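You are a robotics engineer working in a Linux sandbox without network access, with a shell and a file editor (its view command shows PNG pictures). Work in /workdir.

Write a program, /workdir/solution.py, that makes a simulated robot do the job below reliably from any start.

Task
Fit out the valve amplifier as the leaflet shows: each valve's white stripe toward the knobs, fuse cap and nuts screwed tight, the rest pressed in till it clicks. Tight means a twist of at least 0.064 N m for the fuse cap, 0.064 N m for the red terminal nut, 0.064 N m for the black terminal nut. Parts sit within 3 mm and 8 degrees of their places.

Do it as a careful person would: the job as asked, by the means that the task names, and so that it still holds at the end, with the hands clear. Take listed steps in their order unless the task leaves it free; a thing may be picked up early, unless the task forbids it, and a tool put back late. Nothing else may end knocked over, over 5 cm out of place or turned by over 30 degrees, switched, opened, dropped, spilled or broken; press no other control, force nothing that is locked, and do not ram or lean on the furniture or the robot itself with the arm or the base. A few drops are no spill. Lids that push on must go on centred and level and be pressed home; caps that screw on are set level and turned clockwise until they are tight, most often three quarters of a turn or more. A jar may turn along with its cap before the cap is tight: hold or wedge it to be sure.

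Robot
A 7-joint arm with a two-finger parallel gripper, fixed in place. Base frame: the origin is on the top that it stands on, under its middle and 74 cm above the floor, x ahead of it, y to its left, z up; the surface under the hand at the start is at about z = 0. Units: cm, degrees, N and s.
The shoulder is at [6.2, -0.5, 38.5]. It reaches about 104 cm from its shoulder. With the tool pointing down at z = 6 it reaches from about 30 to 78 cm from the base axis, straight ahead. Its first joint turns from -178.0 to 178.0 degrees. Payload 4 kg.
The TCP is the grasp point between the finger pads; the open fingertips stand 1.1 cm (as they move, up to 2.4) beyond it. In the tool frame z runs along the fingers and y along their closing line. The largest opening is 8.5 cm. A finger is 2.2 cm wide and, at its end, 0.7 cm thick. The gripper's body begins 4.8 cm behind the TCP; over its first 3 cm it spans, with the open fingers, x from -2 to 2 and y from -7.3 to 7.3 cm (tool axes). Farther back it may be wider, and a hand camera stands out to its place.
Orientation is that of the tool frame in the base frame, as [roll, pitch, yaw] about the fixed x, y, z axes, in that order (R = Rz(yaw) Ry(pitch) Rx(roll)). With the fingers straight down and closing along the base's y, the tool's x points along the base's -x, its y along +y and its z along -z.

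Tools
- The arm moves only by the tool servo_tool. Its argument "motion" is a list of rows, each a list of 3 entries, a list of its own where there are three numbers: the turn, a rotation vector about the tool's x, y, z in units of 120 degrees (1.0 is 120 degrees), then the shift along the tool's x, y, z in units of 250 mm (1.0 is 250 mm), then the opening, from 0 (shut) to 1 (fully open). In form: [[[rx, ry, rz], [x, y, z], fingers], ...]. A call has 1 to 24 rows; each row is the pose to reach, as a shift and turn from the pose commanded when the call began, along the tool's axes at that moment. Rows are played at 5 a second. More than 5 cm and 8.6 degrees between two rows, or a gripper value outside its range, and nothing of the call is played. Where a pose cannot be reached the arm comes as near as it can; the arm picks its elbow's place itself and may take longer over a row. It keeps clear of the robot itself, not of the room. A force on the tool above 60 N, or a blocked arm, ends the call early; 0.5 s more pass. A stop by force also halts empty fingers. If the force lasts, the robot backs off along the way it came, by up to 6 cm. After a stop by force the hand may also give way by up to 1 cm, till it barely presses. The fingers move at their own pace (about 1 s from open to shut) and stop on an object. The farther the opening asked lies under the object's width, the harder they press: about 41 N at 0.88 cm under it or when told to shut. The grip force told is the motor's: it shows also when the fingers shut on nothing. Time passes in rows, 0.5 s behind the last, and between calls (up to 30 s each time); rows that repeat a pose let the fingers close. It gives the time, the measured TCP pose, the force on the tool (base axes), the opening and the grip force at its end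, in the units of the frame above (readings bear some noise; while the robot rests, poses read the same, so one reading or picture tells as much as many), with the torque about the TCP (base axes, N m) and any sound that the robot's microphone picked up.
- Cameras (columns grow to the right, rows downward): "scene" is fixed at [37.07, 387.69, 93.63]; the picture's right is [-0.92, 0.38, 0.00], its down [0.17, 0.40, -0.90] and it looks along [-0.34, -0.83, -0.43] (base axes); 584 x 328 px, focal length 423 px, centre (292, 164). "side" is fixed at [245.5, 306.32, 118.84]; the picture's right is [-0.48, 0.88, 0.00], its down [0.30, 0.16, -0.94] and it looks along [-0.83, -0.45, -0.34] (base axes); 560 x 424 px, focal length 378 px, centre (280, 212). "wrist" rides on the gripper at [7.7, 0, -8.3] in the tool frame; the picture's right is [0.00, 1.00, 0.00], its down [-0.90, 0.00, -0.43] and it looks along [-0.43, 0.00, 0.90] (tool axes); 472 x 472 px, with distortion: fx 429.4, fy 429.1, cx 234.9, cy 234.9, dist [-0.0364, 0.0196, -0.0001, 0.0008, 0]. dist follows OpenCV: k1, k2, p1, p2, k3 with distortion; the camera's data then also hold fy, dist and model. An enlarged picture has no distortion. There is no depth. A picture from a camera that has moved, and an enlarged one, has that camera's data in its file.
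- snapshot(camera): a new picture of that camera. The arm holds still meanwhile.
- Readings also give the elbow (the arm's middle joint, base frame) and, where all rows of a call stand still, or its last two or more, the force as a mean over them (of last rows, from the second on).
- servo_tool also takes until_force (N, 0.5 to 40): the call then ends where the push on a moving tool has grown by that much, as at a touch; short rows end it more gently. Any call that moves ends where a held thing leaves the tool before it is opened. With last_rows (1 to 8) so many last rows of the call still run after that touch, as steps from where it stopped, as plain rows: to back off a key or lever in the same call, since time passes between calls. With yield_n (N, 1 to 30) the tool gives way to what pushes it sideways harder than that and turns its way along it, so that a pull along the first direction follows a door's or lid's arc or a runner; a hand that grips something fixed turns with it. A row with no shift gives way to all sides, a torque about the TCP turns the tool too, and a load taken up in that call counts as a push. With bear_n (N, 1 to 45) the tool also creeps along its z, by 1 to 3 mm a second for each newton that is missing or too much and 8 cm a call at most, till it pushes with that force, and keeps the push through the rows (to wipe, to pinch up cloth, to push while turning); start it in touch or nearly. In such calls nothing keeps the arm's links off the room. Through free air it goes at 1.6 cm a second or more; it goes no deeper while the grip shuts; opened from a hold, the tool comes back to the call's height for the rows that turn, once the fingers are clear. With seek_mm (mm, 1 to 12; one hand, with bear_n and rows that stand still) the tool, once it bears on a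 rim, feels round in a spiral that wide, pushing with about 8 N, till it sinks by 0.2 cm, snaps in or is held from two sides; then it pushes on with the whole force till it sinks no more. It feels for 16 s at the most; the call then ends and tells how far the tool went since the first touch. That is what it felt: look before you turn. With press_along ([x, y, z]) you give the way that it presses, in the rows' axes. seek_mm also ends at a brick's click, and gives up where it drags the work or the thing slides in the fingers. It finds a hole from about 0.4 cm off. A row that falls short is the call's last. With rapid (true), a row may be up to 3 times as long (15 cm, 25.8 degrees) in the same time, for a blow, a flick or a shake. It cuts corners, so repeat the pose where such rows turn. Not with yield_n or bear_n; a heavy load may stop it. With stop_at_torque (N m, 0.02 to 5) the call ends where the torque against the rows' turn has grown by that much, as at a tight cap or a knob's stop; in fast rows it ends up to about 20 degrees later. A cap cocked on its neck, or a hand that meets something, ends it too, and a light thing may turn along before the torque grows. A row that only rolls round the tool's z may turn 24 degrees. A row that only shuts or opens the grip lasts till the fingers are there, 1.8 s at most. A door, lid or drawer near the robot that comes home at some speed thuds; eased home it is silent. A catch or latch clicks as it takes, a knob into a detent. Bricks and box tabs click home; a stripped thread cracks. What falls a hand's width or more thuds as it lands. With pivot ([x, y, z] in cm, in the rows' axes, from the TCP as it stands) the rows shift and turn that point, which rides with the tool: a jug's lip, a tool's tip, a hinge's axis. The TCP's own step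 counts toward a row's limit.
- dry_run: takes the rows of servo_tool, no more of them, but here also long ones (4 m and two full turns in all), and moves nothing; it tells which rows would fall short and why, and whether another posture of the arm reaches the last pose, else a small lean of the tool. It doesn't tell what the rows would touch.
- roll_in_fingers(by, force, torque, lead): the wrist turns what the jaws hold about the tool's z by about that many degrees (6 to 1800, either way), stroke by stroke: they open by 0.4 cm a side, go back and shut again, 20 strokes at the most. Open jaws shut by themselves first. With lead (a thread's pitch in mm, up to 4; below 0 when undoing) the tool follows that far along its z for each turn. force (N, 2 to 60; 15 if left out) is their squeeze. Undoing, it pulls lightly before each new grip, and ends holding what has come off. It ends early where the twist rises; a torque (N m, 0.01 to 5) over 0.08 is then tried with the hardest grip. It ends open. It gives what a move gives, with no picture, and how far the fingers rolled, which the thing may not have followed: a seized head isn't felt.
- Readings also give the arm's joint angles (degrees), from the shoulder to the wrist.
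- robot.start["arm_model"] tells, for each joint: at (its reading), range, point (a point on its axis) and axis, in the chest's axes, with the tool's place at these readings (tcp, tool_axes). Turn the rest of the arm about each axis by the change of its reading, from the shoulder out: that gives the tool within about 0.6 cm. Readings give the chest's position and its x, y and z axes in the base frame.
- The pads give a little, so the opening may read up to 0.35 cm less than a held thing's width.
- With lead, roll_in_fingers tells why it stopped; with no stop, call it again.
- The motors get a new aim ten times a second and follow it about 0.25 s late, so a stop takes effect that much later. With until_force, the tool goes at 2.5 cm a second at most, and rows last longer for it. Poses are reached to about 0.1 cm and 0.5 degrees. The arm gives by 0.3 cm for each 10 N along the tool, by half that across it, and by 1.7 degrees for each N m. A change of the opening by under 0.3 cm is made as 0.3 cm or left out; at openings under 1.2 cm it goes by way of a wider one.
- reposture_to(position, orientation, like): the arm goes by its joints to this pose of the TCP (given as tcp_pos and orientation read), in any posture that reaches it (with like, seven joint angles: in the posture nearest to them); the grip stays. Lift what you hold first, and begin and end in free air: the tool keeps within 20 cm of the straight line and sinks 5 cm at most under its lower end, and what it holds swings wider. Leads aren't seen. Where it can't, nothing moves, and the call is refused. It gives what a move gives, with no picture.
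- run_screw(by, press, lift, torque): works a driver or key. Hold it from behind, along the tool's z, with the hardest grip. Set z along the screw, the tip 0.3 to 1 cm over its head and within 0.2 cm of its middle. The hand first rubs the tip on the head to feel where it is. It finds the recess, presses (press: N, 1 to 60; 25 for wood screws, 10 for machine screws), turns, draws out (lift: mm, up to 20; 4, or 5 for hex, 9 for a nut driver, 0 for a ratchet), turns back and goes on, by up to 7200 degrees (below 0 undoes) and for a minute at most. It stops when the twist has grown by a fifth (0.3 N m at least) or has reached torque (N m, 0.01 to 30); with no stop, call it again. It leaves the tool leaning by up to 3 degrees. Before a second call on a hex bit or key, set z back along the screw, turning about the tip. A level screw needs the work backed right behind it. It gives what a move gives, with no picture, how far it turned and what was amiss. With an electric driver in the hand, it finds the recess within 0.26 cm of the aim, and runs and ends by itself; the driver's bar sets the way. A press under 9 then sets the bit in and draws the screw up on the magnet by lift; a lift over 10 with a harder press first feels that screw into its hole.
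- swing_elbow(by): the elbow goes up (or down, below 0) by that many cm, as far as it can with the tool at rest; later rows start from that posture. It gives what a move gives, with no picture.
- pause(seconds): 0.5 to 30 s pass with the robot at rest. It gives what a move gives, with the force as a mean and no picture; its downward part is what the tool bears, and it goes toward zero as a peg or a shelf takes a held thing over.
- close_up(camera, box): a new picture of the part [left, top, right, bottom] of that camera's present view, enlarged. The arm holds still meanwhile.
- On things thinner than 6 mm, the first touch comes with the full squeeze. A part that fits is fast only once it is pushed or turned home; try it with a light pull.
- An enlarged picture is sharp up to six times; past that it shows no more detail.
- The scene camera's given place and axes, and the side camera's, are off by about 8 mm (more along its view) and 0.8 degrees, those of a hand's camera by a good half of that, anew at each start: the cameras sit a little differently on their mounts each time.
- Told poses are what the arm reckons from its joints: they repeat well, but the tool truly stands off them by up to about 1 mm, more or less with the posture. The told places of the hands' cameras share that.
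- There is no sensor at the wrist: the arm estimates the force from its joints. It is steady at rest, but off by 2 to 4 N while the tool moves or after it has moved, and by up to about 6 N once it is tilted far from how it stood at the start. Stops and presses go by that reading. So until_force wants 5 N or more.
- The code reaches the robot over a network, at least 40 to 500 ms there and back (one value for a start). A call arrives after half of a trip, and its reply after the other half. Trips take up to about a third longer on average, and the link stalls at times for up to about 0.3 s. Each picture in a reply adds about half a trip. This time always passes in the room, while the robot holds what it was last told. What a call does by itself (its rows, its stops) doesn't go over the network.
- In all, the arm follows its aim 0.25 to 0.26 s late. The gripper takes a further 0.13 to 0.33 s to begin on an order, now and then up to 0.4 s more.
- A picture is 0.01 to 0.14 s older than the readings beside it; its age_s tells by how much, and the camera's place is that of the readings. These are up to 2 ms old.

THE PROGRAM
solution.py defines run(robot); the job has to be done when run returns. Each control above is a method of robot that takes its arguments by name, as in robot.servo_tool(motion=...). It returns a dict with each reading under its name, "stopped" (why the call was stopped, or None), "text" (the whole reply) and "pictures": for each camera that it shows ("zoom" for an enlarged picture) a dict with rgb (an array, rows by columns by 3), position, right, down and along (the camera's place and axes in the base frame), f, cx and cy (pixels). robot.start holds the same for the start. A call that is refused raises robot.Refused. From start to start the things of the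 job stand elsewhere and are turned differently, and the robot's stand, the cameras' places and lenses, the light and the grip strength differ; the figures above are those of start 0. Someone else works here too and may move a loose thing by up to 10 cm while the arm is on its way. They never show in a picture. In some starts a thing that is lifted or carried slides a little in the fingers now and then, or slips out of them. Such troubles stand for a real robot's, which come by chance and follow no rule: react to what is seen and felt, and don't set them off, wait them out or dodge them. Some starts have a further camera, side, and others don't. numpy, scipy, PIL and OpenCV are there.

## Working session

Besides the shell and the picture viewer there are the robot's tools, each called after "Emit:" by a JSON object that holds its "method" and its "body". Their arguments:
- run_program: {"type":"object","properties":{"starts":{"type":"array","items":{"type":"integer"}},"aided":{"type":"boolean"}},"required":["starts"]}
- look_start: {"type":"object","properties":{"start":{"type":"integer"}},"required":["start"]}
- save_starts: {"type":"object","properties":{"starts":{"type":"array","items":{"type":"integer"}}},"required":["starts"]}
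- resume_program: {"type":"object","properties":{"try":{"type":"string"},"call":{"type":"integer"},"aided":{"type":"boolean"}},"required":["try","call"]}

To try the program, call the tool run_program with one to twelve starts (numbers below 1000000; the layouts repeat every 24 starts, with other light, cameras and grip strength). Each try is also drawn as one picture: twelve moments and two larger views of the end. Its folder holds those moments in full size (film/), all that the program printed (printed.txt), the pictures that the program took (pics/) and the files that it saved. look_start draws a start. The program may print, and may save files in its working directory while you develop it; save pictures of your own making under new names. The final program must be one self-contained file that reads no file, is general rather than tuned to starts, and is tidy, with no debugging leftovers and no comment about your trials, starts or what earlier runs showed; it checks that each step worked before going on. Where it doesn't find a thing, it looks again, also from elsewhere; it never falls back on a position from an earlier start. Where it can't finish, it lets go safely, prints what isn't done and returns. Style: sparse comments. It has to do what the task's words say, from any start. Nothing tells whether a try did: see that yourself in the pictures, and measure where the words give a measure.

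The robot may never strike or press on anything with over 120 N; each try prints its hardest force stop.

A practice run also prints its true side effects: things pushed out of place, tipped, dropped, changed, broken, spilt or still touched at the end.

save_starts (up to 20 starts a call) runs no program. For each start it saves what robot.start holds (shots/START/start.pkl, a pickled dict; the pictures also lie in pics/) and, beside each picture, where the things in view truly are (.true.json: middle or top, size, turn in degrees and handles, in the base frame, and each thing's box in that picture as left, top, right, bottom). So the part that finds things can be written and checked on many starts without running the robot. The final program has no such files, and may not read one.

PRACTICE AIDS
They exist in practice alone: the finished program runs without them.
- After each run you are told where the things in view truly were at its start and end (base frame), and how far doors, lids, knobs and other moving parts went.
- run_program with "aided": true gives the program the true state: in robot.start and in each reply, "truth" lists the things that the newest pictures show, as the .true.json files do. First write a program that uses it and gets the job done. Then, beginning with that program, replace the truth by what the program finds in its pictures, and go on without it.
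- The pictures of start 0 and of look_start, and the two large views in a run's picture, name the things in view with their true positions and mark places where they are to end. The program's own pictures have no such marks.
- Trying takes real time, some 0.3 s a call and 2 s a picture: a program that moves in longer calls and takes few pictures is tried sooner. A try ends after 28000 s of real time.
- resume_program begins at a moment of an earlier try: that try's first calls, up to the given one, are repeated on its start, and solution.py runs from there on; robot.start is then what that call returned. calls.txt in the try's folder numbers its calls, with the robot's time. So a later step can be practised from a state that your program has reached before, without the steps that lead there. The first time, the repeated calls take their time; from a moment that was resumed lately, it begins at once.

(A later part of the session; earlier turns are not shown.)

```bash
cd /workdir; cat src/65_plan.py src/70_handle.py src/80_job.py
```

```text
# ---------------------------------------------------------------- choosing a grip

Hold = namedtuple("Hold", "cost tool width")
Stance = namedtuple("Stance", "cost tool opening rise posture")
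Plan = namedtuple("Plan", "cost hold taking leaving goal")
CLEAR = 13.5
# Ways to come down: how much wider than the part, how far to one side of it, and a cost.
GAPES = [(2.2, 0, 0), (1.2, 0, .4), (.6, 0, 1.5), (2.2, .75, 3), (2.2, -.75, 3)]


@cache
def holds(kind):
    """The grips on a part, as the tool's pose in its frame; they lean about the closing line."""
    if kind.height > 4:
        depths, leans = {1.5: 0, .9: .6, .45: 2, .1: 7, -.3: 14}, np.array([0, 10, 20, 30, 45, 60, 70, 80, 90, 105, 120, 135])
    else:
        depths, leans = {.65: 0, .4: .5, .15: 1.2}, np.array([0, 10, 18, 24, 30, 37, 45, 60, 90])
    asides, spins = (0, -.4, .4) if kind.thread else (0,), (0,) if kind.round else (0, 90)
    found = []
    for (k, height), depth, lean, aside, spin in product(enumerate(kind.holds), depths, {*leans, *-leans}, asides, spins):
        width = kind.width(height, spin)
        tool = frame(EZ * height, rot(EZ, spin) @ rot(EY, 180 + lean)) @ frame((aside, 0, depth - tip(width)))
        P, margins = hand_balls(round(width, 1))
        if (Body(kind.solids).distance(apply(tool, P)) > 2 * margins - .3).all():
            found.append(Hold(1.5 * k + depths[depth] + 2 * abs(aside) + .3 * (lean < 0), tool, width))
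    return found


def crowding(world, tools, opening, rises, part, skip):
    """Grows as the hand, on its way down to each of the tool poses, comes near things; infinite where it touches."""
    P, margins = hand_balls(round(opening, 1))
    W = apply(raised(tools[:, None], np.array(rises)), P)
    spare = world.distance(W, 1.3, skip) - margins
    cost = (np.maximum(1 - spare / .7, 0) ** 2).sum(2).max(1) / 6
    cost += 1.5 * np.maximum(.25 - world.clutter.distance(W[:, 0]), 0).sum(1)
    if part:
        spare = np.minimum(spare, part.distance(W, 1.3) - margins)
    return np.where(spare.min((1, 2)) > 0, cost, np.inf)


def hold_tools(part, hold, ease):
    """The tool's pose at each spin of the hold about the part's axis, and a cost for leaning by more than ease."""
    tools = part.pose @ turn(EZ, part.kind.spins) @ hold.tool
    lean, roll = angle(tools[:, :3, 2], -EZ), 90 - angle(tools[:, :3, 1], EZ)
    return tools, np.where((lean < 92) & (np.abs(roll) < 40), (lean / ease) ** 2 + (roll / 18) ** 2, np.inf)


def stances(drive, part, hold, ease, skip):
    """The best way to come down on the part with the hold, for each of its spins."""
    world, arm = drive.world, drive.arm
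    middles, leaning = hold_tools(part, hold, ease)
    tools, costs, openings = middles.copy(), np.full(len(middles), np.inf), np.zeros(len(middles))
    closed = {}
    for wider, aside, extra in GAPES if part is skip else GAPES[:3]:
        shifted, opening = middles @ frame(aside * EY), min(hold.width + wider, OPEN)
        k = np.nonzero(leaning + extra < costs)[0]
        if len(k) and aside not in closed:
            closed[aside] = leaning.copy()
            closed[aside][k] += crowding(world, shifted[k], hold.width, [0], None, skip)
        if len(k) and len(k := k[closed[aside][k] + extra < costs[k]]):
            cost = closed[aside][k] + extra + crowding(world, shifted[k], opening, [0, 1.5, 3.5, 6, 9], part, skip)
            k, cost = k[cost < costs[k]], cost[cost < costs[k]]
            tools[k], costs[k], openings[k] = shifted[k], cost, opening
    found = [Stance(np.inf, *[None] * 4)] * len(tools)
    left = np.nonzero(costs < np.inf)[0]
    k, q = arm.postures(tools[left]) if len(left) else (left, None)
    if len(k):
        k, total = left[k], costs[left[k]] + arm.strain(q)
        lowest = apply(tools[k], hand_balls(round(hold.width, 1))[0])[..., 2].min(1)
        lowest = np.minimum(lowest, apply(part.pose, part.kind.hull)[:, 2].min())
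        rise = max(CLEAR, part.kind.entry + 2.5) - lowest
        good = world.room(*arm.balls(q)[1:]) > 0
        for share, extra in ((.2, np.inf), (.45, 6), (.7, 3), (1, 0)):
            q, fine = arm.follow(q, raised(tools[k], share * rise))
            good &= fine & (world.room(*arm.balls(q)[1:]) > 0)
            cost = np.where(good & (lowest + share * rise > apply(part.pose, part.kind.hull)[:, 2].max() * (share < 1)),
                            total + extra + drive.effort(q) / 4, np.inf)
            for n in np.nonzero(cost < np.inf)[0]:
                if cost[n] < found[k[n]].cost:
                    found[k[n]] = Stance(cost[n], tools[k[n]], openings[k[n]], share * rise[n], q[n])
    return found


def plan(drive, part, goals, limit=np.inf):
    """The cheapest grip that takes the part to one of the goals, if it costs less than limit."""
    kind, best, takings = part.kind, None, {}
    fitting = any(goal.seat for goal in goals)
    ease = 22 if fitting else 50
    options = [(hold.cost + hold_tools(part, hold, 50)[1].min(), hold) for hold in holds(kind)]
    options = [(cost + hold_tools(goal, hold, ease)[1].min(), hold, goal) for cost, hold in options for goal in goals]
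    for least, hold, goal in sorted(options, key=lambda option: option[0]):
        if least + (2 if best else 0) >= limit:
            break
        if id(hold) not in takings:
            takings[id(hold)] = stances(drive, part, hold, 50, part)
        taking = takings[id(hold)]
        if hold.cost + min(s.cost for s in taking) >= limit:
            continue
        leaving = stances(drive, goal, hold, ease, part)
        first, second = (np.array([s.cost for s in ends]) for ends in (taking, leaving))
        if fitting and kind.thread:
            second += sum(np.roll(second == np.inf, k) * (3, 1, .3)[abs(k) - 1] for k in (-3, -2, -1, 1, 2, 3))
        costs = hold.cost + first[:, None] + second
        if fitting and kind.keyed:
            # The glass has flats, and the jaws hold it best on those.
            costs = np.where(np.eye(len(costs)), costs + .7 * (kind.spins % 36 != 0), np.inf)
        a, b = np.unravel_index(costs.argmin(), costs.shape)
        if costs[a, b] < limit:
            limit, best = costs[a, b], Plan(costs[a, b], hold, taking[a], leaving[b], goal)
    return best


def replan(drive, goals):
    """The cheapest way to one of the goals for the part that is held, as it now sits in the fingers."""
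    part = drive.held
    hold = Hold(0, inv(part.grasp), part.width)
    plans = [Plan(stance.cost, hold, None, stance, goal) for goal in goals
             for stance in stances(drive, goal, hold, 22 if goal.seat else 50, None)[:1 if goal.seat and part.kind.keyed else None]]
    best = min(plans, key=lambda way: way.cost, default=None)
    return best if best and best.cost < np.inf else None


def open_spots(world, skip):
    """Places on the bench with much room round them, at an easy reach and well inside its edge."""
    cells = apply(world.amp.pose, lattice(np.arange(-52, 36, 2), np.arange(-26, 32, 2)).reshape(-1, 3)) * [1, 1, 0]
    room = np.minimum(world.distance(cells + EZ, 9, skip, floor=False), world.clutter.distance(cells + EZ) + 1)
    worth = room + world.distance(cells + 12 * EZ, 20, skip, floor=False) / 4 - np.abs(norm(cells - 6 * EX) - 45) / 8
    spots = []
    for k in np.argsort(-worth):
        if len(spots) < 3 and room[k] > 4 and all(norm(cells[k] - spot) > 8 for spot in spots):
            spots.append(cells[k])
    return spots


def lying_at(world, part, spots):
    """Ways for the part to lie at the spots, with its top toward where the hand has room to lean."""
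    ways, found = slanted(55, np.arange(0, 360, 30)), []
    for spot in spots[:2]:
        room = world.distance(spot + ways[:, None] * np.arange(8, 33, 4)[:, None], 12, part, floor=False).min(1)
        room -= np.abs(norm((spot + 30 * ways - 6 * EX)[:, :2]) - 55) / 10
        found += [Part(part.kind, frame(spot) @ turn(EZ, heading(way)) @ part.kind.rest(90))
                  for way in ways[np.argsort(-room)[:2]]]
    return found


def detour(drive, part):
    """A way to set the part down in the open, upright if it can be."""
    spots = open_spots(drive.world, part)
    upright = plan(drive, part, [Part(part.kind, frame(spot)) for spot in spots])
    lying = lying_at(drive.world, part, spots) if part.tilt > 45 else []
    return plan(drive, part, lying, upright.cost - 7 if upright else np.inf) or upright
# ---------------------------------------------------------------- handling

SQUEEZE = 1.2


def lower(drive, T, force=10, step=1.):
    """Comes down to T and tells how far short of it a touch stopped the hand."""
    drive.line(T, step, until_force=force)
    return drive.tool[2, 3] - T[2, 3]


def centred(grasp, kind):
    """A part's pose in the tool's frame once the jaws have closed on it."""
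    axis = unit(grasp[:3, 2] * [1, 0, 1])
    R = Rotation.align_vectors([axis], [grasp[:3, 2]])[0].as_matrix() @ grasp[:3, :3]
    if not kind.round:
        R = R @ rot(EZ, wrap(4 * heading(R[1])) / 4)
    middle = EZ * kind.holds[0]
    return frame(apply(grasp, middle) * [1, 0, 1], R) @ frame(-middle)


def take(drive, part, way):
    """Grips the part and lifts it."""
    world, kind, stance = drive.world, part.kind, way.taking
    drive.grip(stance.opening)
    drive.travel([stance.posture])
    fingers = apply(stance.tool, hand_balls(round(stance.opening, 1))[0])
    gap = min(apply(part.pose, kind.hull)[:, 2].max() + .8 - fingers[:, 2].min(), stance.rise)
    if lower(drive, raised(stance.tool, gap)) > .5:
        raise Trouble("something is in the way")
    before, view = part.pose, drive.picture(part.middle, kind.height + 5)
    rate(world, [view])
    if refit(world, part, [view], .2, .03, .01) < .25 or likeness(kind.skin, part.pose[None], [view])[0] < -.2:
        part.pose = before
        raise Trouble(f"the {kind.name} has moved")
    tool = part.pose @ inv(before) @ stance.tool
    drive.settle(raised(tool, gap))
    if lower(drive, tool) > .4:
        raise Trouble("something is in the way")
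    drive.settle(tool)
    drive.grip(max(way.hold.width - SQUEEZE, 0))
    if not max(way.hold.width - .5, .3) < drive.opening < way.hold.width + .25:
        raise Trouble(f"the grip on the {kind.name} failed")
    part.grasp, part.width, drive.held = centred(inv(drive.tool) @ part.pose, kind), way.hold.width, part
    world.parts.remove(part)
    drive.line(raised(drive.tool, stance.rise))


def has_slid(drive):
    """Sees how the part sits in the fingers, and takes note if that has changed."""
    part = drive.held
    part.pose = drive.tool @ part.grasp
    view = drive.picture(part.middle, part.kind.height + 5)
    pivot = drive.tool @ frame(EZ * (tip(drive.opening) - 1))

    def fitted(x, z, degrees):
        seed = pivot @ twist([x, 0, z, 0, degrees, 0]) @ inv(pivot) @ part.pose
        return fit_edges(part.solids, seed, [view], pivot, [.3, .01, .3, .01, 4, .01], .4, step=.12)

    pose, share = fitted(0, 0, 0)
    if share < .55:
        shifts = (0, -.6, .6, -1.2, 1.2)
        tries = [fitted(*seed) for seed in product(shifts, shifts, (0, -12, 12))]
        pose, share = max([(pose, share + .1)] + tries, key=lambda t: t[1])
    note_slip(drive, part, pose, share)
    slid = share > .4 and (norm((pose - part.pose)[:3, 3]) > .33 or angle(pose[:3, 2], part.pose[:3, 2]) > 3)
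    if slid:
        part.pose, part.grasp = pose, inv(drive.tool) @ pose
    return slid


def carry(drive, way, height):
    """Brings what is held to that height over its goal. Gives the way, which is a new one if the part slid."""
    for _ in range(4):
        drive.travel([way.leaving.posture])
        if lower(drive, raised(way.leaving.tool, min(height, way.leaving.rise))) > .5:
            raise Trouble("something is in the way")
        if not has_slid(drive):
            return way
        drive.rise(CLEAR)
        if not (way := replan(drive, [way.goal])):
            break
    raise Trouble("the part slid in the fingers")


def target(drive, way):
    """The tool's pose, nearest to the planned one, that puts the held part exactly at its goal."""
    kind = drive.held.kind
    spins = [0] if kind.keyed and way.goal.seat else np.arange(0, 360, .5) if kind.round else kind.spins
    tools = way.goal.pose @ turn(EZ, spins) @ inv(drive.held.grasp)
    return tools[(tools[:, :3, :3] * way.leaving.tool[:3, :3]).sum((1, 2)).argmax()]


def let_go(drive, opening):
    part, drive.held = drive.held, None
    part.pose, part.score = drive.tool @ part.grasp, 2
    drive.world.parts.append(part)
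    drive.grip(opening)


def set_down(drive, way):
    way = carry(drive, way, 3)
    tool = target(drive, way)
    drive.settle(raised(tool, 1))
    if lower(drive, raised(tool, -1.5), 6, .4) > 2.2:
        raise Trouble("it didn't come to rest on the bench")
    let_go(drive, way.leaving.opening)
    drive.line(raised(drive.tool, way.leaving.rise))


def down_by(drive, depth):
    return raised(drive.tool, -depth)


def feel_in(drive, kind, home, slack):
    """Brings the part down into its seat, to within slack of home, which is the tool's pose with the part fitted."""
    drive.settle(raised(home, kind.entry - kind.home + .5))
    if lower(drive, raised(home, -.1 * (kind is not FUSE)), 7, .5) > slack:
        drive.rows([drive.tool] * 3, bear_n=10, seek_mm=5, press_along=(-drive.tool[2, :3]).tolist())
    if drive.tool[2, 3] - home[2, 3] > slack:
        raise Trouble(f"the {kind.name} doesn't go in")


def press(drive):
    """Presses down, harder and harder, till it clicks."""
    if "snap" not in drive.heard:
        drive.line(down_by(drive, 2), step=.25, until_force=35)
    if "snap" not in drive.heard:
        drive.rows([drive.tool] * 8, bear_n=45, press_along=(-drive.tool[2, :3]).tolist())
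    return "snap" in drive.heard


def free_turn(drive, axis, opening, drop):
    """How far the hand can turn about the upright axis, clockwise and the other way."""
    reach, turns = [], np.arange(4, 89, 4)
    for way in (-1, 1):
        tools = axis @ turn(EZ, way * turns) @ inv(axis) @ drive.tool
        clear = np.min([crowding(drive.world, raised(tools, -drop), w, [0, drop], None, None) < np.inf
                        for w in (drive.held.width, opening)], 0)
        q, done = drive.q[None], 0
        for degrees, tool, free in zip(turns, tools, clear):
            q, good = drive.arm.follow(q, raised(tool, -drop / 2))
            if not (free and good[0] and drive.world.room(*drive.arm.balls(q)[1:])[0] > 0):
                break
            done = degrees
        reach.append(done)
    return reach


def arc(drive, axis, degrees, drop=0.):
    count = int(abs(degrees) / 8.2) + 1
    share = np.r_[np.arange(1, count + 1), count] / count
    return raised(axis @ turn(EZ, degrees * share) @ inv(axis) @ drive.tool, -drop * share)


def twist_about(drive, axis):
    return drive.torque[2] + np.cross((drive.tool - axis)[:3, 3] / 100, drive.force)[2]


def screw_on(drive, kind, home):
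    """Sets the part on its thread and turns it clockwise, stroke by stroke, till the fingers slip on it."""
    axis, width = frame((home @ drive.held.grasp)[:3, 3]), drive.held.width
    forward, back = free_turn(drive, axis, width + .7, drive.tool[2, 3] - home[2, 3])
    stroke = forward + back
    if stroke < 16:
        raise Trouble("no room to turn")
    drive.rows(arc(drive, axis, back))
    start = axis @ turn(EZ, back) @ inv(axis) @ home
    feel_in(drive, kind, start, THREAD + .3)
    turned = tight = 0
    while turned < THREAD / PITCH * 360 + 1000:
        height = max(THREAD - PITCH * turned / 360, 0)
        if turned:
            drive.rows(arc(drive, axis, stroke))
            drive.line(raised(start, height))
            drive.grip(width - SQUEEZE)
        drive.rows(arc(drive, axis, -stroke, min(PITCH * stroke / 360, height) + .1))
        loaded = twist_about(drive, axis)
        drive.grip(width + .7)
        turned, tight = turned + stroke, tight + 1 if loaded - twist_about(drive, axis) > .12 else 0
        note_turn(drive, turned, loaded, twist_about(drive, axis))
    return tight > 1


def fit(drive, way):
    """Puts what is held into its seat."""
    world, part, kind = drive.world, drive.held, drive.held.kind
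    way = carry(drive, way, kind.entry - kind.home + 2)
    home = sight_amplifier(drive) @ inv(world.amp.pose) @ target(drive, way)
    drive.heard = ""
    if kind.thread:
        done = screw_on(drive, kind, home)
    else:
        feel_in(drive, kind, home, .55)
        done = kind is FUSE or press(drive)
    let_go(drive, min(way.leaving.opening, part.width + (.7 if kind.thread else 1.2)))
    drive.line(raised(drive.tool, way.leaving.rise))
    note_fit(drive, part, way, done)
    part.seat, part.pose = way.goal.seat, way.goal.pose
# ---------------------------------------------------------------- the job

def get_to_know(drive):
    world = drive.world
    drive.line(raised(drive.tool, max(0, 40 - drive.tool[2, 3])))
    amp, view = find_amplifier(drive)
    world.furnish(amp)
    views = [view]
    calibrate(drive, views)
    world.furnish(world.amp.pose)
    views = views[:3] + survey(drive) + survey(drive, 45)
    world.wood = wood_shade(views, world)
    for view in views:
        view.shut_out([STAND, world.amp])
        view.weigh(world.wood)
    find_fixtures(world, views)
    rate(world, views)
    find_holder(world, views)
    rescan(world, views, np.zeros(3), 200)
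    world.explored = True


def fetch(drive, kind):
    """A loose part of that kind, measured closely. Looks round where it was and then everywhere, if need be."""
    world, near, surveyed = drive.world, None, False
    for _ in range(7):
        loose = [p for p in world.parts if p.kind in (kind, LOOKALIKES.get(kind)) and not p.seat
                 and (p.kind is kind or not p.checked)]
        guess = max(loose, key=lambda p: p.score + 2 * (p.kind is kind), default=None)
        if near is not None:
            drive.aim(near * [1, 1, 0], 40, *from_above())
            rescan(world, [drive.picture()], near, 16)
            near = None
        elif guess:
            if part := examine(drive, guess, kind):
                return part
            near = guess.middle
        elif not surveyed:
            rescan(world, survey(drive) + survey(drive, 45), np.zeros(3), 200)
            surveyed = True
    raise Missing(f"no {kind.name} is in sight")


def advance(drive, kind, place):
    """Takes a part to its seat, or nearer to it."""
    part, way = fetch(drive, kind), None
    seat = Part(kind, drive.world.amp.pose @ frame((*place, kind.home)))
    seat.seat = place
    if part.keyed or not kind.keyed:
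        way = plan(drive, part, [seat], 20 if part.tilt < 45 else 7)
    if not (way := way or detour(drive, part)):
        raise Trouble(f"no way to grip the {kind.name}")
    take(drive, part, way)
    (fit if way.goal is seat else set_down)(drive, way)


def recover(drive):
    """Gets the hand empty and into free air."""
    world, part = drive.world, drive.held
    with suppress(Trouble):
        if part:
            drive.rise(CLEAR)
            has_slid(drive)
            spots = open_spots(world, None)
            upright = [Part(part.kind, frame(spot)) for spot in spots]
            if way := replan(drive, upright) or replan(drive, lying_at(world, part, spots)):
                set_down(drive, way)
    if drive.held:
        with suppress(Trouble):
            lower(drive, down_by(drive, apply(drive.tool, drive.load()[0])[:, 2].min() + .5), 6)
    with suppress(Trouble):
        if drive.held:
            let_go(drive, min(part.width + 1.2, OPEN))
        elif drive.opening > drive.asked + .2:
            drive.grip(min(drive.opening + 1.2, OPEN))
        drive.rise(CLEAR)


def steps_left(world):
    return [(kind, place) for kind, place in STEPS if not any(p.kind is kind and p.seat == place for p in world.parts)]


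def work(drive):
    tries = 0
    while (steps := steps_left(drive.world)) and tries < 10:
        try:
            advance(drive, *steps[0])
        except Missing:
            raise
        except Trouble as trouble:
            note_trouble(drive, trouble)
            recover(drive)
        tries = tries + 1 if steps_left(drive.world) == steps else 0


def run(robot):
    drive = Driver(robot, World())
    try:
        get_to_know(drive)
        work(drive)
    except Trouble as trouble:
        print(f"Stopped: {trouble}.")
    recover(drive)
    if steps := steps_left(drive.world):
        print("Not done:", ", ".join(kind.name for kind, _ in steps))
```

```bash
cd /workdir; cat dev/dbg.py dev/off.py dev/build.sh dev/lg.sh dev/tplan.py; ls runs | tr '\n' ' '; df -h /workdir | tail -1
```

```text
import pickle as _pk, time as _tm, traceback as _tb
np.set_printoptions(precision=2,suppress=True,linewidth=200)
_S=dict(shots=[],t0=_tm.time(),log=None,drive=None,calls=0,truth=[],depth=0)
def L(*a):
    if _S['log'] is None: _S['log']=open('log.txt','w')
    print('[%d c%d p%d]'%(_tm.time()-_S['t0'],_S['calls'],len(_S['shots'])),*[round(float(x),2) if isinstance(x,(float,np.floating)) else x for x in a],file=_S['log'],flush=True)
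class _R:
    def __init__(s,r): s.r=r; s.Refused=r.Refused; s.start=r.start
    def __getattr__(s,n):
        f=getattr(s.r,n)
        def g(**k):
            try: r=f(**k)
            except s.Refused as e: 
                d=_S['drive']
                if n!='reposture_to': L('REFUSED',n,str(e)[:200])
                elif np.abs(d.q-k['like']).max()<15:
                    T=d.arm.forward(np.array([k['like']]))[0][0]; D=inv(d.tool)@T
                    t=s.r.dry_run(motion=[[(rotvec(D[:3,:3])/120).tolist(),(D[:3,3]/25).tolist(),d.asked/OPEN]])['text']
                    L('REFUSED',d.q.round(),np.round(k['like']),d.tool[:3,3].round(),np.round(k['position']),T[:3,2],t[:200].replace('\n',' '))
                raise
            _S['calls']+=1; d=_S['drive']
            if n=='close_up':
                p=dict(r['pictures']['zoom']); p['rgb']=cv2.imencode('.jpg',p['rgb'],[1,97])[1]
                _S['shots'].append(dict(pic=p,tool=d.tool,opening=d.opening,q=d.q,truth=r.get('truth'),held=d.held and (d.held.kind.name,d.held.grasp),parts=[(q.kind.name,q.pose,q.seat) for q in d.world.parts],call=_S['calls']))
                _S['truth']=r.get('truth') or []
            else:
                ex=[l[:150] for l in r['text'].split('\n') if l.split(':')[0] not in('time_s','tcp_pos','orientation','contact_force','ft_torque','opening','grip_force','joint angles','elbow','chest position','chest axes') and not l.startswith(('joints allow','mean','stops so far','hardest press'))]
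                if ex or (set(k)-{'motion','position','orientation','like'} and r['stopped']): L('    ',n,{a:b for a,b in k.items() if a in('until_force','bear_n')},r['tcp_pos'],'F',r['contact_force'],'w',r['opening'],*ex)
            return r
        return g
def _tr(part):
    T=[t for t in _S['truth'] if t['name']==part.kind.name]
    if T:
        t=min(T,key=lambda t:norm(part.middle-t['centre'])); return 'err',part.middle-t['centre'],'tilt',round(part.tilt,1),t['tilt'],'yaw',round(heading(part.pose[:3,0]),1),t['yaw']
    return (part.middle,round(part.tilt,1))
def _wrap(name,after):
    f=globals()[name]
    def g(*a,**k):
        r=f(*a,**k); after(r,*a,**k); return r
    globals()[name]=g
def _pl(p,*a,**k):
    if p: L(' plan %.1f'%p.cost,'goal',p.goal.pose[:3,3],round(p.goal.tilt),'hold',p.hold.tool[:3,3],'lean %d/%d'%(angle(p.taking.tool[:3,2],-EZ),angle(p.leaving.tool[:3,2],-EZ)),'open',p.taking.opening-p.hold.width,p.leaving.opening-p.hold.width)
_wrap('plan',_pl)
_wrap('examine',lambda r,d,g,k:L('EXAMINE',k.name,g.middle,*(('score',r.score,*_tr(r),r.keyed) if r else ['NONE'])))
_wrap('refit',lambda r,w,p,v,s,l,t:L('   refit',p.kind.name,s,'share',r,*_tr(p)))
_wrap('stripe_angle',lambda r,p,v:L('   stripe',r and np.array(r)))
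_wrap('take',lambda r,d,p,pl:L(' took w',d.opening,pl.hold.width))
_wrap('sight_amplifier',lambda r,d:L('  amp shift',apply(r@inv(d.world.amp.pose),d.held.middle*[1,1,0])-d.held.middle*[1,1,0]))
_wrap('feel_in',lambda r,d,k,h,s:L('  felt in',d.tool[:3,3]-h[:3,3],'F',d.force,d.heard))
_wrap('replan',lambda r,d,g:L(' replan',r and r.cost))
_wrap('free_turn',lambda r,*a:L('  free turn',np.array(r)))
_wrap('get_to_know',lambda r,d:L('KNOWN',d.mount,[(p.kind.name,p.middle.round().tolist(),round(p.tilt),round(float(p.score),2)) for p in d.world.parts]))
def note_slip(d,p,pose,share):
    D=inv(d.tool)@pose; L('  inhand share',share,'d',apply(D,EZ*p.kind.holds[0])-apply(p.grasp,EZ*p.kind.holds[0]),'ang',rotvec(D[:3,:3]@p.grasp[:3,:3].T)[1],*_tr(p))
def note_turn(d,t,a,b):
    tr=[]
    if _S['truth']:
        x=_S['R'].r.close_up(camera='wrist',box=[0,0,472,472]).get('truth') or []; tr=[(u['centre'][2],u['yaw'],u['tilt']) for u in x if u['name']==d.held.kind.name]
    L('   turned',t,d.tool[2,3],'tq',a,b,a-b,*tr)
def note_fit(d,p,way,done):
    d.picture(p.middle,p.kind.height+6); g=Part(p.kind,way.goal.pose); L('FITTED',p.kind.name,done,'dz',p.pose[2,3]-g.pose[2,3],*_tr(g))
def note_trouble(d,t): L('TROUBLE',str(t)[:200])
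import os as _os,glob as _gl,io as _io,zlib as _zl
class _P(_pk.Pickler):
    def persistent_id(s,o):
        if isinstance(o,Kind): return ('K',o.name)
        if isinstance(o,_R): return ('R',)
        if type(o) in (Part,Body,World,Clutter,Round,Block,Arm,View,Driver) : return None
        if isinstance(o,type) and o.__name__ in globals() and globals()[o.__name__] is o: return ('T',o.__name__)
class _U(_pk.Unpickler):
    def persistent_load(s,p): return [k for k in KINDS if k.name==p[1]][0] if p[0]=='K' else _S['R'] if p[0]=='R' else globals()[p[1]]
class _Late(BaseException): pass
_adv=advance
def advance(d,kind,place):
    if _tm.time()-_S['t0']>globals().get('LIMIT',2100): raise _Late()
    b=_io.BytesIO(); _P(b).dump(d); open('ck%04d'%_S['calls'],'wb').write(_zl.compress(b.getvalue(),1)); L('STEP',kind.name,place)
    return _adv(d,kind,place)
_run=run; _D=Driver.__init__
def _init(s,robot,world):
    if globals().get('RESUME'):
        r,c=RESUME; d=_U(_io.BytesIO(_zl.decompress(open(_gl.glob('/workdir/runs/%s/ck%04d'%(r,c))[0],'rb').read()))).load()
        s.__dict__.update(d.__dict__); s.note(robot.start); _S['calls']=c
        for p in s.world.parts: p.solids=p.kind.solids
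        globals()['get_to_know']=lambda d:None
    else: _D(s,robot,world)
    _S['drive']=s
Driver.__init__=_init
def run(robot):
    _S['R']=_R(robot)
    try: _run(_S['R'])
    except (Exception,_Late): L(_tb.format_exc()); print(_tb.format_exc()[-200:])
    finally:
        d=_S['drive']; L('END'); _pk.dump(dict(shots=_S['shots'],mount=d.mount,amp=d.world.amp and d.world.amp.pose,wood=d.world.wood,leaflet=d.world.leaflet and d.world.leaflet.pose,holder=d.world.holder and d.world.holder.pose,start={k:v for k,v in robot.start.items() if k!='pictures'}),open('data.pkl','wb'))
import glob,pickle,sys,time,os
for f in sorted(glob.glob('/workdir/src/*.py')): exec(compile(open(f).read(),f,'exec'))
np.set_printoptions(precision=2,suppress=True,linewidth=170)
RUN={int(d.split('start')[1]):d for d in glob.glob('/workdir/runs/018_*')+glob.glob('/workdir/runs/019_*')+glob.glob('/workdir/runs/020_*')}
def load(n,cal=True):
    d=pickle.load(open(RUN[n]+'/data.pkl','rb')); m=np.zeros(6)
    if cal: d['amp'],m=pickle.load(open('/workdir/dev/cal.pkl','rb'))[n]
    d['mount']=m; d['views']=[View(p,T,w,m) for p,T,w,q in d['shots']]
    T=[]
    for t in d['truth']:
        if not any(u['name']==t['name'] and norm(np.subtract(u['centre'],t['centre']))<1 for u in T): T.append(t)
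    d['truth']=T
    return d
def sheet(ims,n,f='/workdir/pics/t.png'):
    ims=[np.ascontiguousarray(np.clip(i,0,255).astype('u1')) for i in ims]
    while len(ims)%n: ims.append(0*ims[0])
    cv2.imwrite(f,np.vstack([np.hstack(ims[i:i+n]) for i in range(0,len(ims),n)])[...,::-1])
K={k.name:k for k in KINDS}
class Run:
    def __init__(s,r):
        s.dir=glob.glob('/workdir/runs/%s*'%r)[0]; s.d=pickle.load(open(s.dir+'/data.pkl','rb')); s.shots=s.d['shots']
    def view(s,k):
        x=s.shots[k]; p=dict(x['pic']); p['rgb']=cv2.imdecode(p['rgb'],1); return View(p,x['tool'],x['opening'],s.d['mount'])
    def world(s,k):
        d=s.d; w=World(); w.furnish(d['amp']); w.fence(43,38); w.wood=d['wood']; w.leaflet.pose=d['leaflet']; w.explored=True
        w.holder=None if d['holder'] is None else Body(HOLDER,d['holder'])
        for a,T,seat in s.shots[k]['parts']:
            w.parts.append(Part(K[a],T)); w.parts[-1].seat=seat
        return w
    def drive(s,k):
        class R: start=dict(s.d['start'],pictures=pickle.load(open('/workdir/shots/0/start.pkl','rb'))['pictures'])
        d=Driver(R,s.world(k)); d.q,d.tool,d.opening=s.shots[k]['q'],s.shots[k]['tool'],s.shots[k]['opening']; return d
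    def show(s,ks,n=4,size=380,over=True,gain=1):
        ims=[]
        for k in ks:
            v=s.view(k); im=np.ascontiguousarray(cv2.resize(v.rgb*gain,(size,size))); x=s.shots[k]
            if over:
                for a,T in [(a,T) for a,T,_ in x['parts']]+([(x['held'][0],x['tool']@x['held'][1])] if x['held'] else []):
                    for p in outline(v,K[a].solids,T,[],.5)[1]: cv2.circle(im,tuple(np.int32(p*size/v.rgb.shape[0])),1,(255,255,0),-1)
            cv2.putText(im,str(k),(4,16),0,.55,(0,255,0),2); ims.append(im)
        sheet(ims,n)
#!/bin/bash
# usage: dev/build.sh [extra files]
cd /workdir; cat src/*.py "$@" > /tmp/all.py
python3 - "$@" <<'P'
import glob,sys
parts=[open(f).read().strip('\n') for f in sorted(glob.glob('/workdir/src/*.py'))+sys.argv[1:]]
open('/workdir/solution.py','w').write('\n\n\n'.join(parts)+'\n')
P
python3 -m py_compile solution.py; rm -rf __pycache__
#!/bin/bash
# usage: dev/lg.sh run start [grep-pattern] [width] [max lines]; compact log, repeats collapsed
f=$(ls -d /workdir/runs/$1_start$2)/log.txt
grep -E "${3:-TROUBLE|FITTED|NONE|Error|END|thud|replan}" $f | sed -e 's/the force on the tool changed by as much as was asked.*/touch/; s/  */ /g; s/transformer //; s/terminal //' | uniq -f3 -c | sed 's/^ *1 //; s/^ *//' | cut -c1-${4:-130} | head -${5:-45}
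exec(open('/workdir/dev/off.py').read())
K={k.name:k for k in KINDS}; TP=pickle.load(open('/workdir/dev/truepose.pkl','rb'))
def mk(n):
    w,=pickle.load(open(f'/tmp/w{n}.pkl','rb')); d=load(n); w.amp=Body(CHASSIS,w.amp.pose); w.leaflet=Body(LEAFLET,w.leaflet.pose); w.walls=Body([Block(-b.half,b.half,T=b.T) for b in w.walls.solids],w.walls.pose)
    w.explored=True; w.parts=[Part(K[a],T) for a,T in TP[n]]
    for t in d['truth']:
        if t['name']=='valve holder': w.holder=Body(HOLDER,frame([*t['centre'][:2],0],rot(EZ,t['yaw'])))
    class R: start=d['start']
    return Driver(R,w),w
def desc(p): 
    return 'none' if not p else '%.1f h%.1f lean%d/%d o+%.1f'%(p.cost,apply(p.hold.tool,EZ*(tip(p.hold.width)-1))[2],angle(p.taking.tool[:3,2],-EZ),angle(p.leaving.tool[:3,2],-EZ),p.taking.opening-p.hold.width)
if __name__=='__main__':
  for n in map(int,sys.argv[1:]):
    dr,w=mk(n); print('==',n)
    for kind,at in STEPS:
        t0=time.time(); part=[p for p in w.parts if p.kind is kind and not p.seat][0]
        goal=Part(kind,w.amp.pose@frame((*at,kind.home))); o=[]
        for _ in range(3):
            p=plan(dr,part,[goal],True,8 if part.tilt>45 else 25) if part.tilt<45 or not kind.keyed else None
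            if p: o.append('SEAT '+desc(p)); break
            p=detour(dr,part)
            o.append(('via ' if p and p.goal.tilt<45 else 'LAY ')+desc(p))
            if not p: break
            part.pose=p.goal.pose
        part.pose=goal.pose; part.seat=at
        if os.environ.get('V') or not p or max(float(x.split()[1]) for x in o)>12 or not o[-1].startswith('SEAT'): print(' ',kind.name,'%.0fs'%(time.time()-t0),o,flush=True)
002_start1 003_start1 004_start0 005_start0 006_start1 007_start1 008_start0 009_start1 009_start10 009_start2 009_start3 009_start4 009_start5 009_start6 009_start7 009_start8 009_start9 010_start4 011_start4 012_start4 013_start4 014_start4 015_start4 016_start2 017_start2 018_start0 018_start4 019_start1 019_start10 019_start2 019_start3 019_start5 019_start6 019_start7 019_start8 019_start9 020_start11 020_start12 020_start13 020_start14 020_start15 020_start16 020_start17 020_start18 020_start19 021_start9 022_start9 023_start0 023_start1 023_start2 023_start4 023_start6 023_start7 024_start2 025_start1 026_start1 /dev/vda        252G  2.9G   79G   4% /
```

```bash
cd /workdir; ls runs/023_start7 | head -20 | tr '\n' ' '; sed -n 1,75p runs/023_start7/log.txt | cut -c1-190
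```

```text
calls.txt ck0055 ck0081 ck0112 ck0139 ck0169 ck0199 ck0230 ck0266 ck0299 ck0398 ck0580 ck0739 ck0766 ck0801 ck0831 ck0866 ck0899 ck0930 ck0962 [159 c55 p26] KNOWN [ 0.13  0.14 -0.38  0.28  0.46  0.1 ] [('fuse', [50.0, 2.0, 2.0], 0, 1.0), ('transformer cover', [22.0, -36.0, 3.0], 0, 0.89), ('valve shield', [49.0, 23.0, 2.0], 90, 0.9
[159 c55 p26] STEP transformer cover (-12.5, 6.2)
[177 c59 p28]    refit transformer cover 0.5 share 0.79 err [ 0.05  0.05 -0.09] tilt 0.0 0 yaw 59.4 -121.0
[177 c59 p28]    refit transformer cover 0.15 share 0.77 err [ 0.06  0.06 -0.06] tilt 0.0 0 yaw 59.3 -121.0
[177 c59 p28]    refit transformer cover 0.5 share 0.39 err [-0.04 -0.07  0.03] tilt 0.0 0 yaw 148.2 -121.0
[177 c59 p28]    refit transformer cover 0.15 share 0.43 err [-0.14 -0.09  0.  ] tilt 0.0 0 yaw 148.4 -121.0
[177 c59 p28] EXAMINE transformer cover [ 22.26 -35.84   2.84] score 1.0 err [ 0.06  0.06 -0.06] tilt 0.0 0 yaw 59.3 -121.0 False
[179 c59 p28]  plan 4.3 goal [45.02 -7.48  5.59] 0 hold [-0.   -0.    4.87] lean 0/0 open 2.2 2.2
[185 c63 p29]    refit transformer cover 0.2 share 0.85 err [ 0.03  0.05 -0.08] tilt 0.0 0 yaw 59.4 -121.0
[190 c70 p29]  took w 5.59 5.6
[195 c73 p30]   inhand share 0.92 d [-0.04  0.01 -0.07] ang 1.08 err [-0.08  0.06 -0.16] tilt 0.4 0 yaw 44.8 -135.0
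[196 c74 p31]   amp shift [-0.08 -0.04 -0.11]
[200 c77 p31]      servo_tool {'until_force': 7} [44.99, -7.47, 10.54] F [1.4, -0.5, 1.3] w 5.59 stopped in row 13: the force on the tool changed by as much as was asked; the commanded pose 
[200 c77 p31]   felt in [0.06 0.04 0.15] F [ 1.4 -0.5  1.3] 
[202 c78 p31]      servo_tool {'until_force': 35} [45.04, -7.52, 10.18] F [2.8, -1.4, -2.1] w 5.59 heard: snap stopped in row 9: the force on the tool changed by as much as was asked; the co
[204 c81 p32] FITTED transformer cover True dz -0.32 err [ 0.02  0.12 -0.01] tilt 0.0 0 yaw -134.9 -135.0
[204 c81 p32] STEP transformer cover (12.5, 6.2)
[213 c86 p34]    refit transformer cover 0.5 share 0.32 err [ 0.21  0.04 -0.15] tilt 0.0 0 yaw 60.3 -33.0
[213 c86 p34]    refit transformer cover 0.15 share 0.29 err [ 0.36  0.03 -0.03] tilt 0.0 0 yaw 59.8 -33.0
[213 c86 p34]    refit transformer cover 0.5 share 0.79 err [ 0.07  0.   -0.12] tilt 0.0 0 yaw 147.3 -33.0
[213 c86 p34]    refit transformer cover 0.15 share 0.73 err [ 0.08  0.01 -0.08] tilt 0.0 0 yaw 147.3 -33.0
[213 c86 p34] EXAMINE transformer cover [ 12.76 -45.57   2.87] score 1.01 err [ 0.08  0.01 -0.08] tilt 0.0 0 yaw 147.3 -33.0 False
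[214 c86 p34]  plan 4.9 goal [ 27.38 -25.2    5.59] 0 hold [-0.   -0.19  4.86] lean 10/9 open 2.2 2.2
[221 c90 p35]    refit transformer cover 0.2 share 0.83 err [ 0.03 -0.09 -0.1 ] tilt 0.0 0 yaw 147.5 -33.0
[228 c99 p35]  took w 5.59 5.6
[235 c102 p36]   inhand share 0.86 d [ 0.02  0.   -0.06] ang 0.12 err [-0.04  0.05 -0.14] tilt 0.3 0 yaw 45.2 -135.0
[236 c103 p37]   amp shift [ 0.06 -0.02 -0.04]
[240 c107 p37]      servo_tool {'until_force': 7} [27.51, -25.36, 15.08] F [1.2, 0.0, -1.0] w 5.59 stopped in row 4: the force on the tool changed by as much as was asked; the commanded pose
[256 c108 p37]      servo_tool {'bear_n': 10} [27.5, -25.32, 10.46] F [-1.2, 0.5, 0.4] w 5.59 the tool went since the first touch: [-0.02, 0.02, 0.01] stopped in row 3: it sank and bears aga
[256 c108 p37]   felt in [-0.11  0.07  0.09] F [-1.2  0.5  0.4] 
[259 c109 p37]      servo_tool {'until_force': 35} [27.53, -25.39, 9.8] F [-4.0, 3.2, 34.0] w 5.59 heard: snap
[261 c112 p38] FITTED transformer cover True dz -0.62 err [-0.02  0.1  -0.01] tilt 0.0 0 yaw -134.9 -136.0
[261 c112 p38] STEP capacitor (-4, 6.2)
[270 c117 p40]    refit capacitor 0.5 share 0.73 err [ 0.1   0.06 -0.17] tilt 89.8 90 yaw -163.3 16.0
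[270 c117 p40]    refit capacitor 0.15 share 0.74 err [ 0.13  0.05 -0.11] tilt 90.0 90 yaw 16.5 16.0
[270 c117 p40] EXAMINE capacitor [  0.33 -29.45   1.69] score 1.06 err [ 0.13  0.05 -0.11] tilt 90.0 90 yaw 16.5 16.0 False
[275 c117 p40]  plan 2.4 goal [ 22.11 -45.79   1.76] 90 hold [1.37 0.   3.63] lean 14/14 open 2.2 2.2
[282 c121 p41]    refit capacitor 0.2 share 0.78 err [ 0.16  0.08 -0.11] tilt 90.0 90 yaw -163.4 16.0
[288 c129 p41]  took w 3.47 3.5
[296 c133 p42]   inhand share 0.92 d [0.03 0.03 0.04] ang 1.33 err [ 0.02 -0.06 -0.06] tilt 89.9 90 yaw 76.3 -142.0
[299 c137 p42]      servo_tool {'until_force': 6} [20.23, -42.62, 3.02] F [1.7, 0.9, 1.1] w 3.47 stopped in row 6: the force on the tool changed by as much as was asked; the commanded pose n
[301 c139 p42] STEP capacitor (-4, 6.2)
[311 c145 p44]    refit capacitor 0.5 share 0.72 err [ 0.07 -0.09 -0.19] tilt 89.9 90 yaw 73.1 -150.0
[311 c145 p44]    refit capacitor 0.15 share 0.69 err [ 0.09 -0.09 -0.13] tilt 90.0 90 yaw -57.6 -150.0
[311 c145 p44] EXAMINE capacitor [ 20.39 -43.19   1.67] score 1.02 err [ 0.09 -0.09 -0.13] tilt 90.0 90 yaw -57.6 -150.0 False
[312 c145 p44]  plan 3.9 goal [48.67 38.98 -0.  ] 0 hold [1.23 0.   4.71] lean 30/59 open 2.2 2.2
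[321 c151 p45]    refit capacitor 0.2 share 0.9 err [ 0.13 -0.07 -0.12] tilt 90.0 90 yaw 120.1 -150.0
[328 c158 p45]  took w 3.47 3.5
[342 c164 p46]   inhand share 0.73 d [-0.21  0.01  0.26] ang -0.97 err [-0.08  0.02 -0.07] tilt 0.3 1 yaw 120.1 -67.0
[345 c167 p46]      servo_tool {'until_force': 6} [49.32, 37.81, 4.54] F [-0.5, 1.4, 2.8] w 3.47 stopped in row 6: the force on the tool changed by as much as was asked; the commanded pose n
[347 c169 p46] STEP capacitor (-4, 6.2)
[354 c174 p48]    refit capacitor 0.5 share 0.89 err [-0.1   0.03 -0.17] tilt 2.0 0 yaw 120.1 -67.0
[354 c174 p48]    refit capacitor 0.15 share 0.68 err [ 0.03 -0.   -0.11] tilt 0.0 0 yaw 120.1 -67.0
[354 c174 p48] EXAMINE capacitor [48.73 38.9   2.99] score 0.96 err [ 0.03 -0.   -0.11] tilt 0.0 0 yaw 120.1 -67.0 False
[354 c174 p48]  plan 0.5 goal [ 39.02 -13.51   5.59] 0 hold [-0.    0.    4.82] lean 0/0 open 2.2 2.2
[359 c178 p49]    refit capacitor 0.2 share 0.93 err [ 0.01  0.02 -0.15] tilt 0.0 0 yaw 120.1 -67.0
[366 c187 p49]  took w 3.45 3.5
[371 c190 p50]   inhand share 0.9 d [-0.07  0.02  0.01] ang -0.83 err [ 0.04  0.03 -0.14] tilt 0.2 0 yaw 44.8 -142.0
[372 c191 p51]   amp shift [-0.03 -0.05 -0.03]
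[375 c195 p51]      servo_tool {'until_force': 7} [39.03, -13.56, 10.42] F [0.4, 1.0, 0.8] w 3.45 stopped in row 5: the force on the tool changed by as much as was asked; the commanded pose 
[375 c195 p51]   felt in [ 0.04 -0.    0.03] F [0.4 1.  0.8] 
[377 c196 p51]      servo_tool {'until_force': 35} [39.06, -13.54, 10.26] F [-1.7, 1.6, 1.2] w 3.45 heard: snap stopped in row 9: the force on the tool changed by as much as was asked; the c
[379 c199 p52] FITTED capacitor True dz -0.16 err [ 0.02  0.09 -0.01] tilt 0.0 0 yaw -134.9 -141.0
[380 c199 p52] STEP capacitor (4, 6.2)
[392 c206 p54]    refit capacitor 0.5 share 0.76 err [ 0.06  0.07 -0.14] tilt 89.5 90 yaw -178.5 1.0
[392 c206 p54]    refit capacitor 0.15 share 0.77 err [ 0.09  0.07 -0.08] tilt 90.0 90 yaw -178.5 1.0
[392 c206 p54] EXAMINE capacitor [ 13.69 -27.43   1.72] score 0.94 err [ 0.09  0.07 -0.08] tilt 90.0 90 yaw -178.5 1.0 False
[394 c206 p54]  plan 4.1 goal [48.67 38.98 -0.  ] 0 hold [1.33 0.   4.49] lean 19/70 open 2.2 2.2
[400 c210 p55]    refit capacitor 0.2 share 0.86 err [ 0.1   0.13 -0.09] tilt 90.0 90 yaw -178.4 1.0
[406 c217 p55]  took w 3.47 3.5
[419 c224 p56]   inhand share 0.95 d [-0.15  0.03  0.01] ang 0.76 err [-0.08  0.13 -0.11] tilt 0.3 0 yaw 75.0 -105.0
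[423 c228 p56]      servo_tool {'until_force': 6} [48.33, 37.79, 4.47] F [1.5, 3.3, 0.3] w 3.47 stopped in row 6: the force on the tool changed by as much as was asked; the commanded pose no
[425 c230 p56] STEP capacitor (4, 6.2)
[431 c235 p58]    refit capacitor 0.5 share 0.95 err [-0.18  0.09 -0.17] tilt 2.0 0 yaw 75.2 -105.0
[431 c235 p58]    refit capacitor 0.15 share 0.65 err [-0.08  0.   -0.12] tilt 0.0 0 yaw 75.2 -105.0
```

View /workdir/start0/pics/000_side.png

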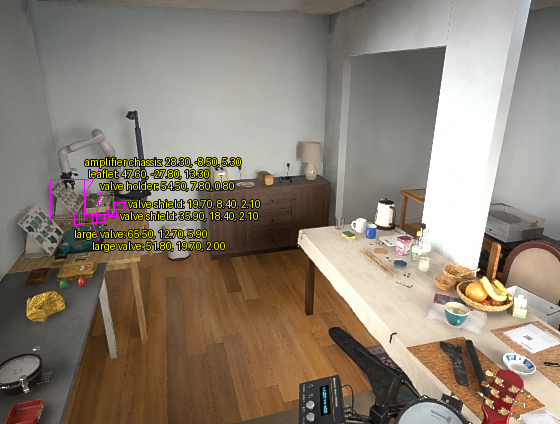

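```bash
cd /workdir; grep -n -E "body|short" runs/023_start0/log.txt | cut -c1-330 | head -6; echo; grep -E "free turn" runs/023_start*/log.txt | cut -c6-70; echo; grep -E "turned" runs/023_start7/log.txt | sed -n '1,3p;13,18p' | cut -c1-120; echo; grep -A12 -E "STEP large knob" runs/023_start7/log.txt | grep -E "servo|felt" | cut -c1-170 | head; grep -E "STEP" runs/023_start7/log.txt | cut -c1-50 | tr '\n' ' '
```

```text
245:[1401 c731 p109]      servo_tool {} [14.22, -14.2, 9.71] F [-1.8, -4.1, 2.8] w 1.83 out of reach, approached as far as the arm can: row 8 (row 8: the arm would meet the robot's body; short by 0.
247:[1411 c736 p109]      servo_tool {} [14.22, -14.15, 9.67] F [-1.6, -3.7, 3.3] w 1.83 out of reach, approached as far as the arm can: row 8 (row 8: the arm would meet the robot's body; short by 0.
249:[1420 c741 p109]      servo_tool {} [14.23, -14.17, 9.58] F [-0.4, -2.7, 3.3] w 1.87 out of reach, approached as far as the arm can: row 8 (row 8: the arm would meet the robot's body; short by 0.

023_start0/log.txt:[668 c395 p89]   free turn [32 60]
023_start0/log.txt:[969 c549 p97]   free turn [40 56]
023_start0/log.txt:[1381 c721 p109]   free turn [32 28]
023_start7/log.txt:[534 c323 p74]   free turn [88 64]
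023_start7/log.txt:[764 c422 p80]   free turn [32 36]
023_start7/log.txt:[1139 c605 p86]   free turn [36 44]

[549 c330 p74]    turned 152 10.51 tq 0.03 0.03 -0.0 (8.6, 123.0, 0)
[562 c335 p74]    turned 304 10.56 tq 0.06 0.06 -0.0 (8.6, -29.0, 0)
[575 c340 p74]    turned 456 10.37 tq 0.08 0.03 0.05 (8.5, -179.0, 0)
[708 c390 p74]    turned 1976 10.2 tq 0.51 0.05 0.47 (8.3, -82.0, 0)
[721 c395 p74]    turned 2128 10.18 tq 0.61 0.14 0.47 (8.3, -82.0, 0)
[773 c427 p80]    turned 68 9.72 tq 0.19 0.17 0.03 (7.5, -24.0, 0)
[781 c432 p80]    turned 136 9.71 tq 0.14 0.17 -0.03 (7.5, -93.0, 0)
[789 c437 p80]    turned 204 9.73 tq 0.05 0.13 -0.09 (7.5, -160.0, 0)
[797 c442 p80]    turned 272 9.63 tq -0.04 -0.05 0.01 (7.5, 131.0, 0)

[1518 c795 p98]      servo_tool {'until_force': 7} [29.62, -5.39, 8.78] F [-0.2, 1.9, 4.1] w 3.4 stopped in row 5: the force on the tool changed by as much as was asked; 
[1531 c802 p99]      servo_tool {} [29.55, -5.37, 16.27] F [-0.9, 0.9, 2.5] w 8.51 stops so far: 1, the hardest at 60 N
[1542 c807 p101]      servo_tool {} [30.21, -12.97, 17.74] F [0.9, 0.6, 1.6] w 5.63 stops so far: 1, the hardest at 60 N
[1547 c809 p101]      servo_tool {'until_force': 10} [29.64, -4.94, 10.38] F [-0.3, 1.5, 0.2] w 5.63 stops so far: 1, the hardest at 60 N
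[159 c55 p26] STEP transformer cover (-12.5, 6.2) [204 c81 p32] STEP transformer cover (12.5, 6.2) [261 c112 p38] STEP capacitor (-4, 6.2) [301 c139 p42] STEP capacitor (-4, 6.2) [347 c169 p46] STEP capacitor (-4, 6.2) [380 c199 p52] STEP capacitor (4, 6.2) [425 c230 p56] STEP capacitor (4, 6.2) [469 c266 p62] STEP fuse (-14, -6.8) [507 c299 p69] STEP fuse cap (-14, -6.8) [723 c398 p75] STEP red terminal nut (9, -6.8) [1087 c580 p81] STEP black terminal nut (13.8, -6. [1436 c739 p87] STEP lamp lens (-9.2, -6.8) [1476 c766 p93] STEP large knob (-3.3, -6.8) [1530 c801 p99] STEP large knob (-3.3, -6.8) [1569 c831 p105] STEP small knob (3, -6.8) [1627 c866 p111] STEP small knob (3, -6.8) [1679 c899 p117] STEP small knob (3, -6.8) [1726 c930 p123] STEP small valve (-13.2, -0.4) [1775 c962 p128] STEP small valve (-13.2, -0.4) [1818 c991 p132] STEP small valve (-13.2, -0.4) [1877 c1031 p140] STEP small valve (-13.2, -0.4) [1933 c1068 p147] STEP small valve (-13.2, -0.4) [1983 c1106 p155] STEP small valve (13.2, -0.4) [2025 c1136 p159] STEP small valve (13.2, -0.4) [2070 c1169 p166] STEP valve shield (-13.2, -0.4) 
```

```bash
cd /workdir; grep -h -E "REFUSED" runs/02[456]*/log.txt | cut -c1-330 | head -4; grep -h -E "felt in" -B3 runs/023_start[027]/log.txt | grep -E "bear_n" | cut -c1-260 | head -5; sed -n 400,410p runs/023_start0/calls.txt | cut -c1-200
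```

```text
[143 c166 p1] REFUSED [109.  53.  -2.  84.  27.  62.  -3.] [111.  53.   0.  84.  25.  61.   9.] [ 0. 48. 13.] [-0. 48. 13.] [ 0.44 -0.1  -0.89] every row is in reach
[143 c166 p1] REFUSED [109.  53.  -2.  84.  27.  62.  -3.] [111.  58.   0.  75.  25.  69. -16.] [ 0. 48. 13.] [ 0. 50. 12.] [ 0.49 -0.16 -0.86] every row is in reach
[144 c166 p1] REFUSED [109.  53.  -2.  84.  27.  62.  -3.] [112.  54.  -2.  85.  30.  61. -11.] [ 0. 48. 13.] [-0. 48. 13.] [ 0.48 -0.08 -0.87] every row is in reach
[144 c166 p1] REFUSED [109.  53.  -2.  84.  27.  62.  -3.] [111.  55.  -2.  84.  29.  63. -11.] [ 0. 48. 13.] [-0. 48. 12.] [ 0.48 -0.1  -0.87] every row is in reach
[256 c108 p37]      servo_tool {'bear_n': 10} [27.5, -25.32, 10.46] F [-1.2, 0.5, 0.4] w 5.59 the tool went since the first touch: [-0.02, 0.02, 0.01] stopped in row 3: it sank and bears again, or is held from two sides; the commanded pose is now the measured 
[504 c296 p68]      servo_tool {'bear_n': 10} [37.17, 2.69, 10.61] F [-0.2, 1.0, 3.3] w 0.64 the tool went since the first touch: [-0.01, 0.0, -1.91] stopped in row 3: it sank and bears again, or is held from two sides; the commanded pose is now the measured o
[1615 c860 p110]      servo_tool {'bear_n': 10} [25.35, -9.5, 9.21] F [-1.7, -0.9, 4.2] w 2.39 the tool went since the first touch: [0.01, 0.03, 0.04] stops so far: 1, the hardest at 60 N stopped in row 3: it sank and bears again, or is held from two sides; th
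[1667 c893 p116]      servo_tool {'bear_n': 10} [25.1, -9.45, 8.86] F [0.2, 1.1, 2.9] w 2.39 the tool went since the first touch: [-0.03, -0.05, 0.03] stops so far: 2, the hardest at 65 N stopped in row 3: it sank and bears again, or is held from two sides; th
[1720 c926 p122]      servo_tool {'bear_n': 10} [25.35, -9.79, 8.53] F [0.0, 0.0, 3.8] w 2.32 the tool went since the first touch: [0.09, -0.18, -1.08] stops so far: 3, the hardest at 65 N stopped in row 3: it sank and bears again, or is held from two sides; t
400 952.3 s servo_tool
401 955.7 s servo_tool
402 957.1 s servo_tool
403 957.4 s close_up
404 961.0 s servo_tool
405 962.3 s servo_tool
406 964.1 s servo_tool
407 967.6 s servo_tool
408 969.6 s servo_tool
409 969.9 s close_up
410 973.4 s servo_tool
```

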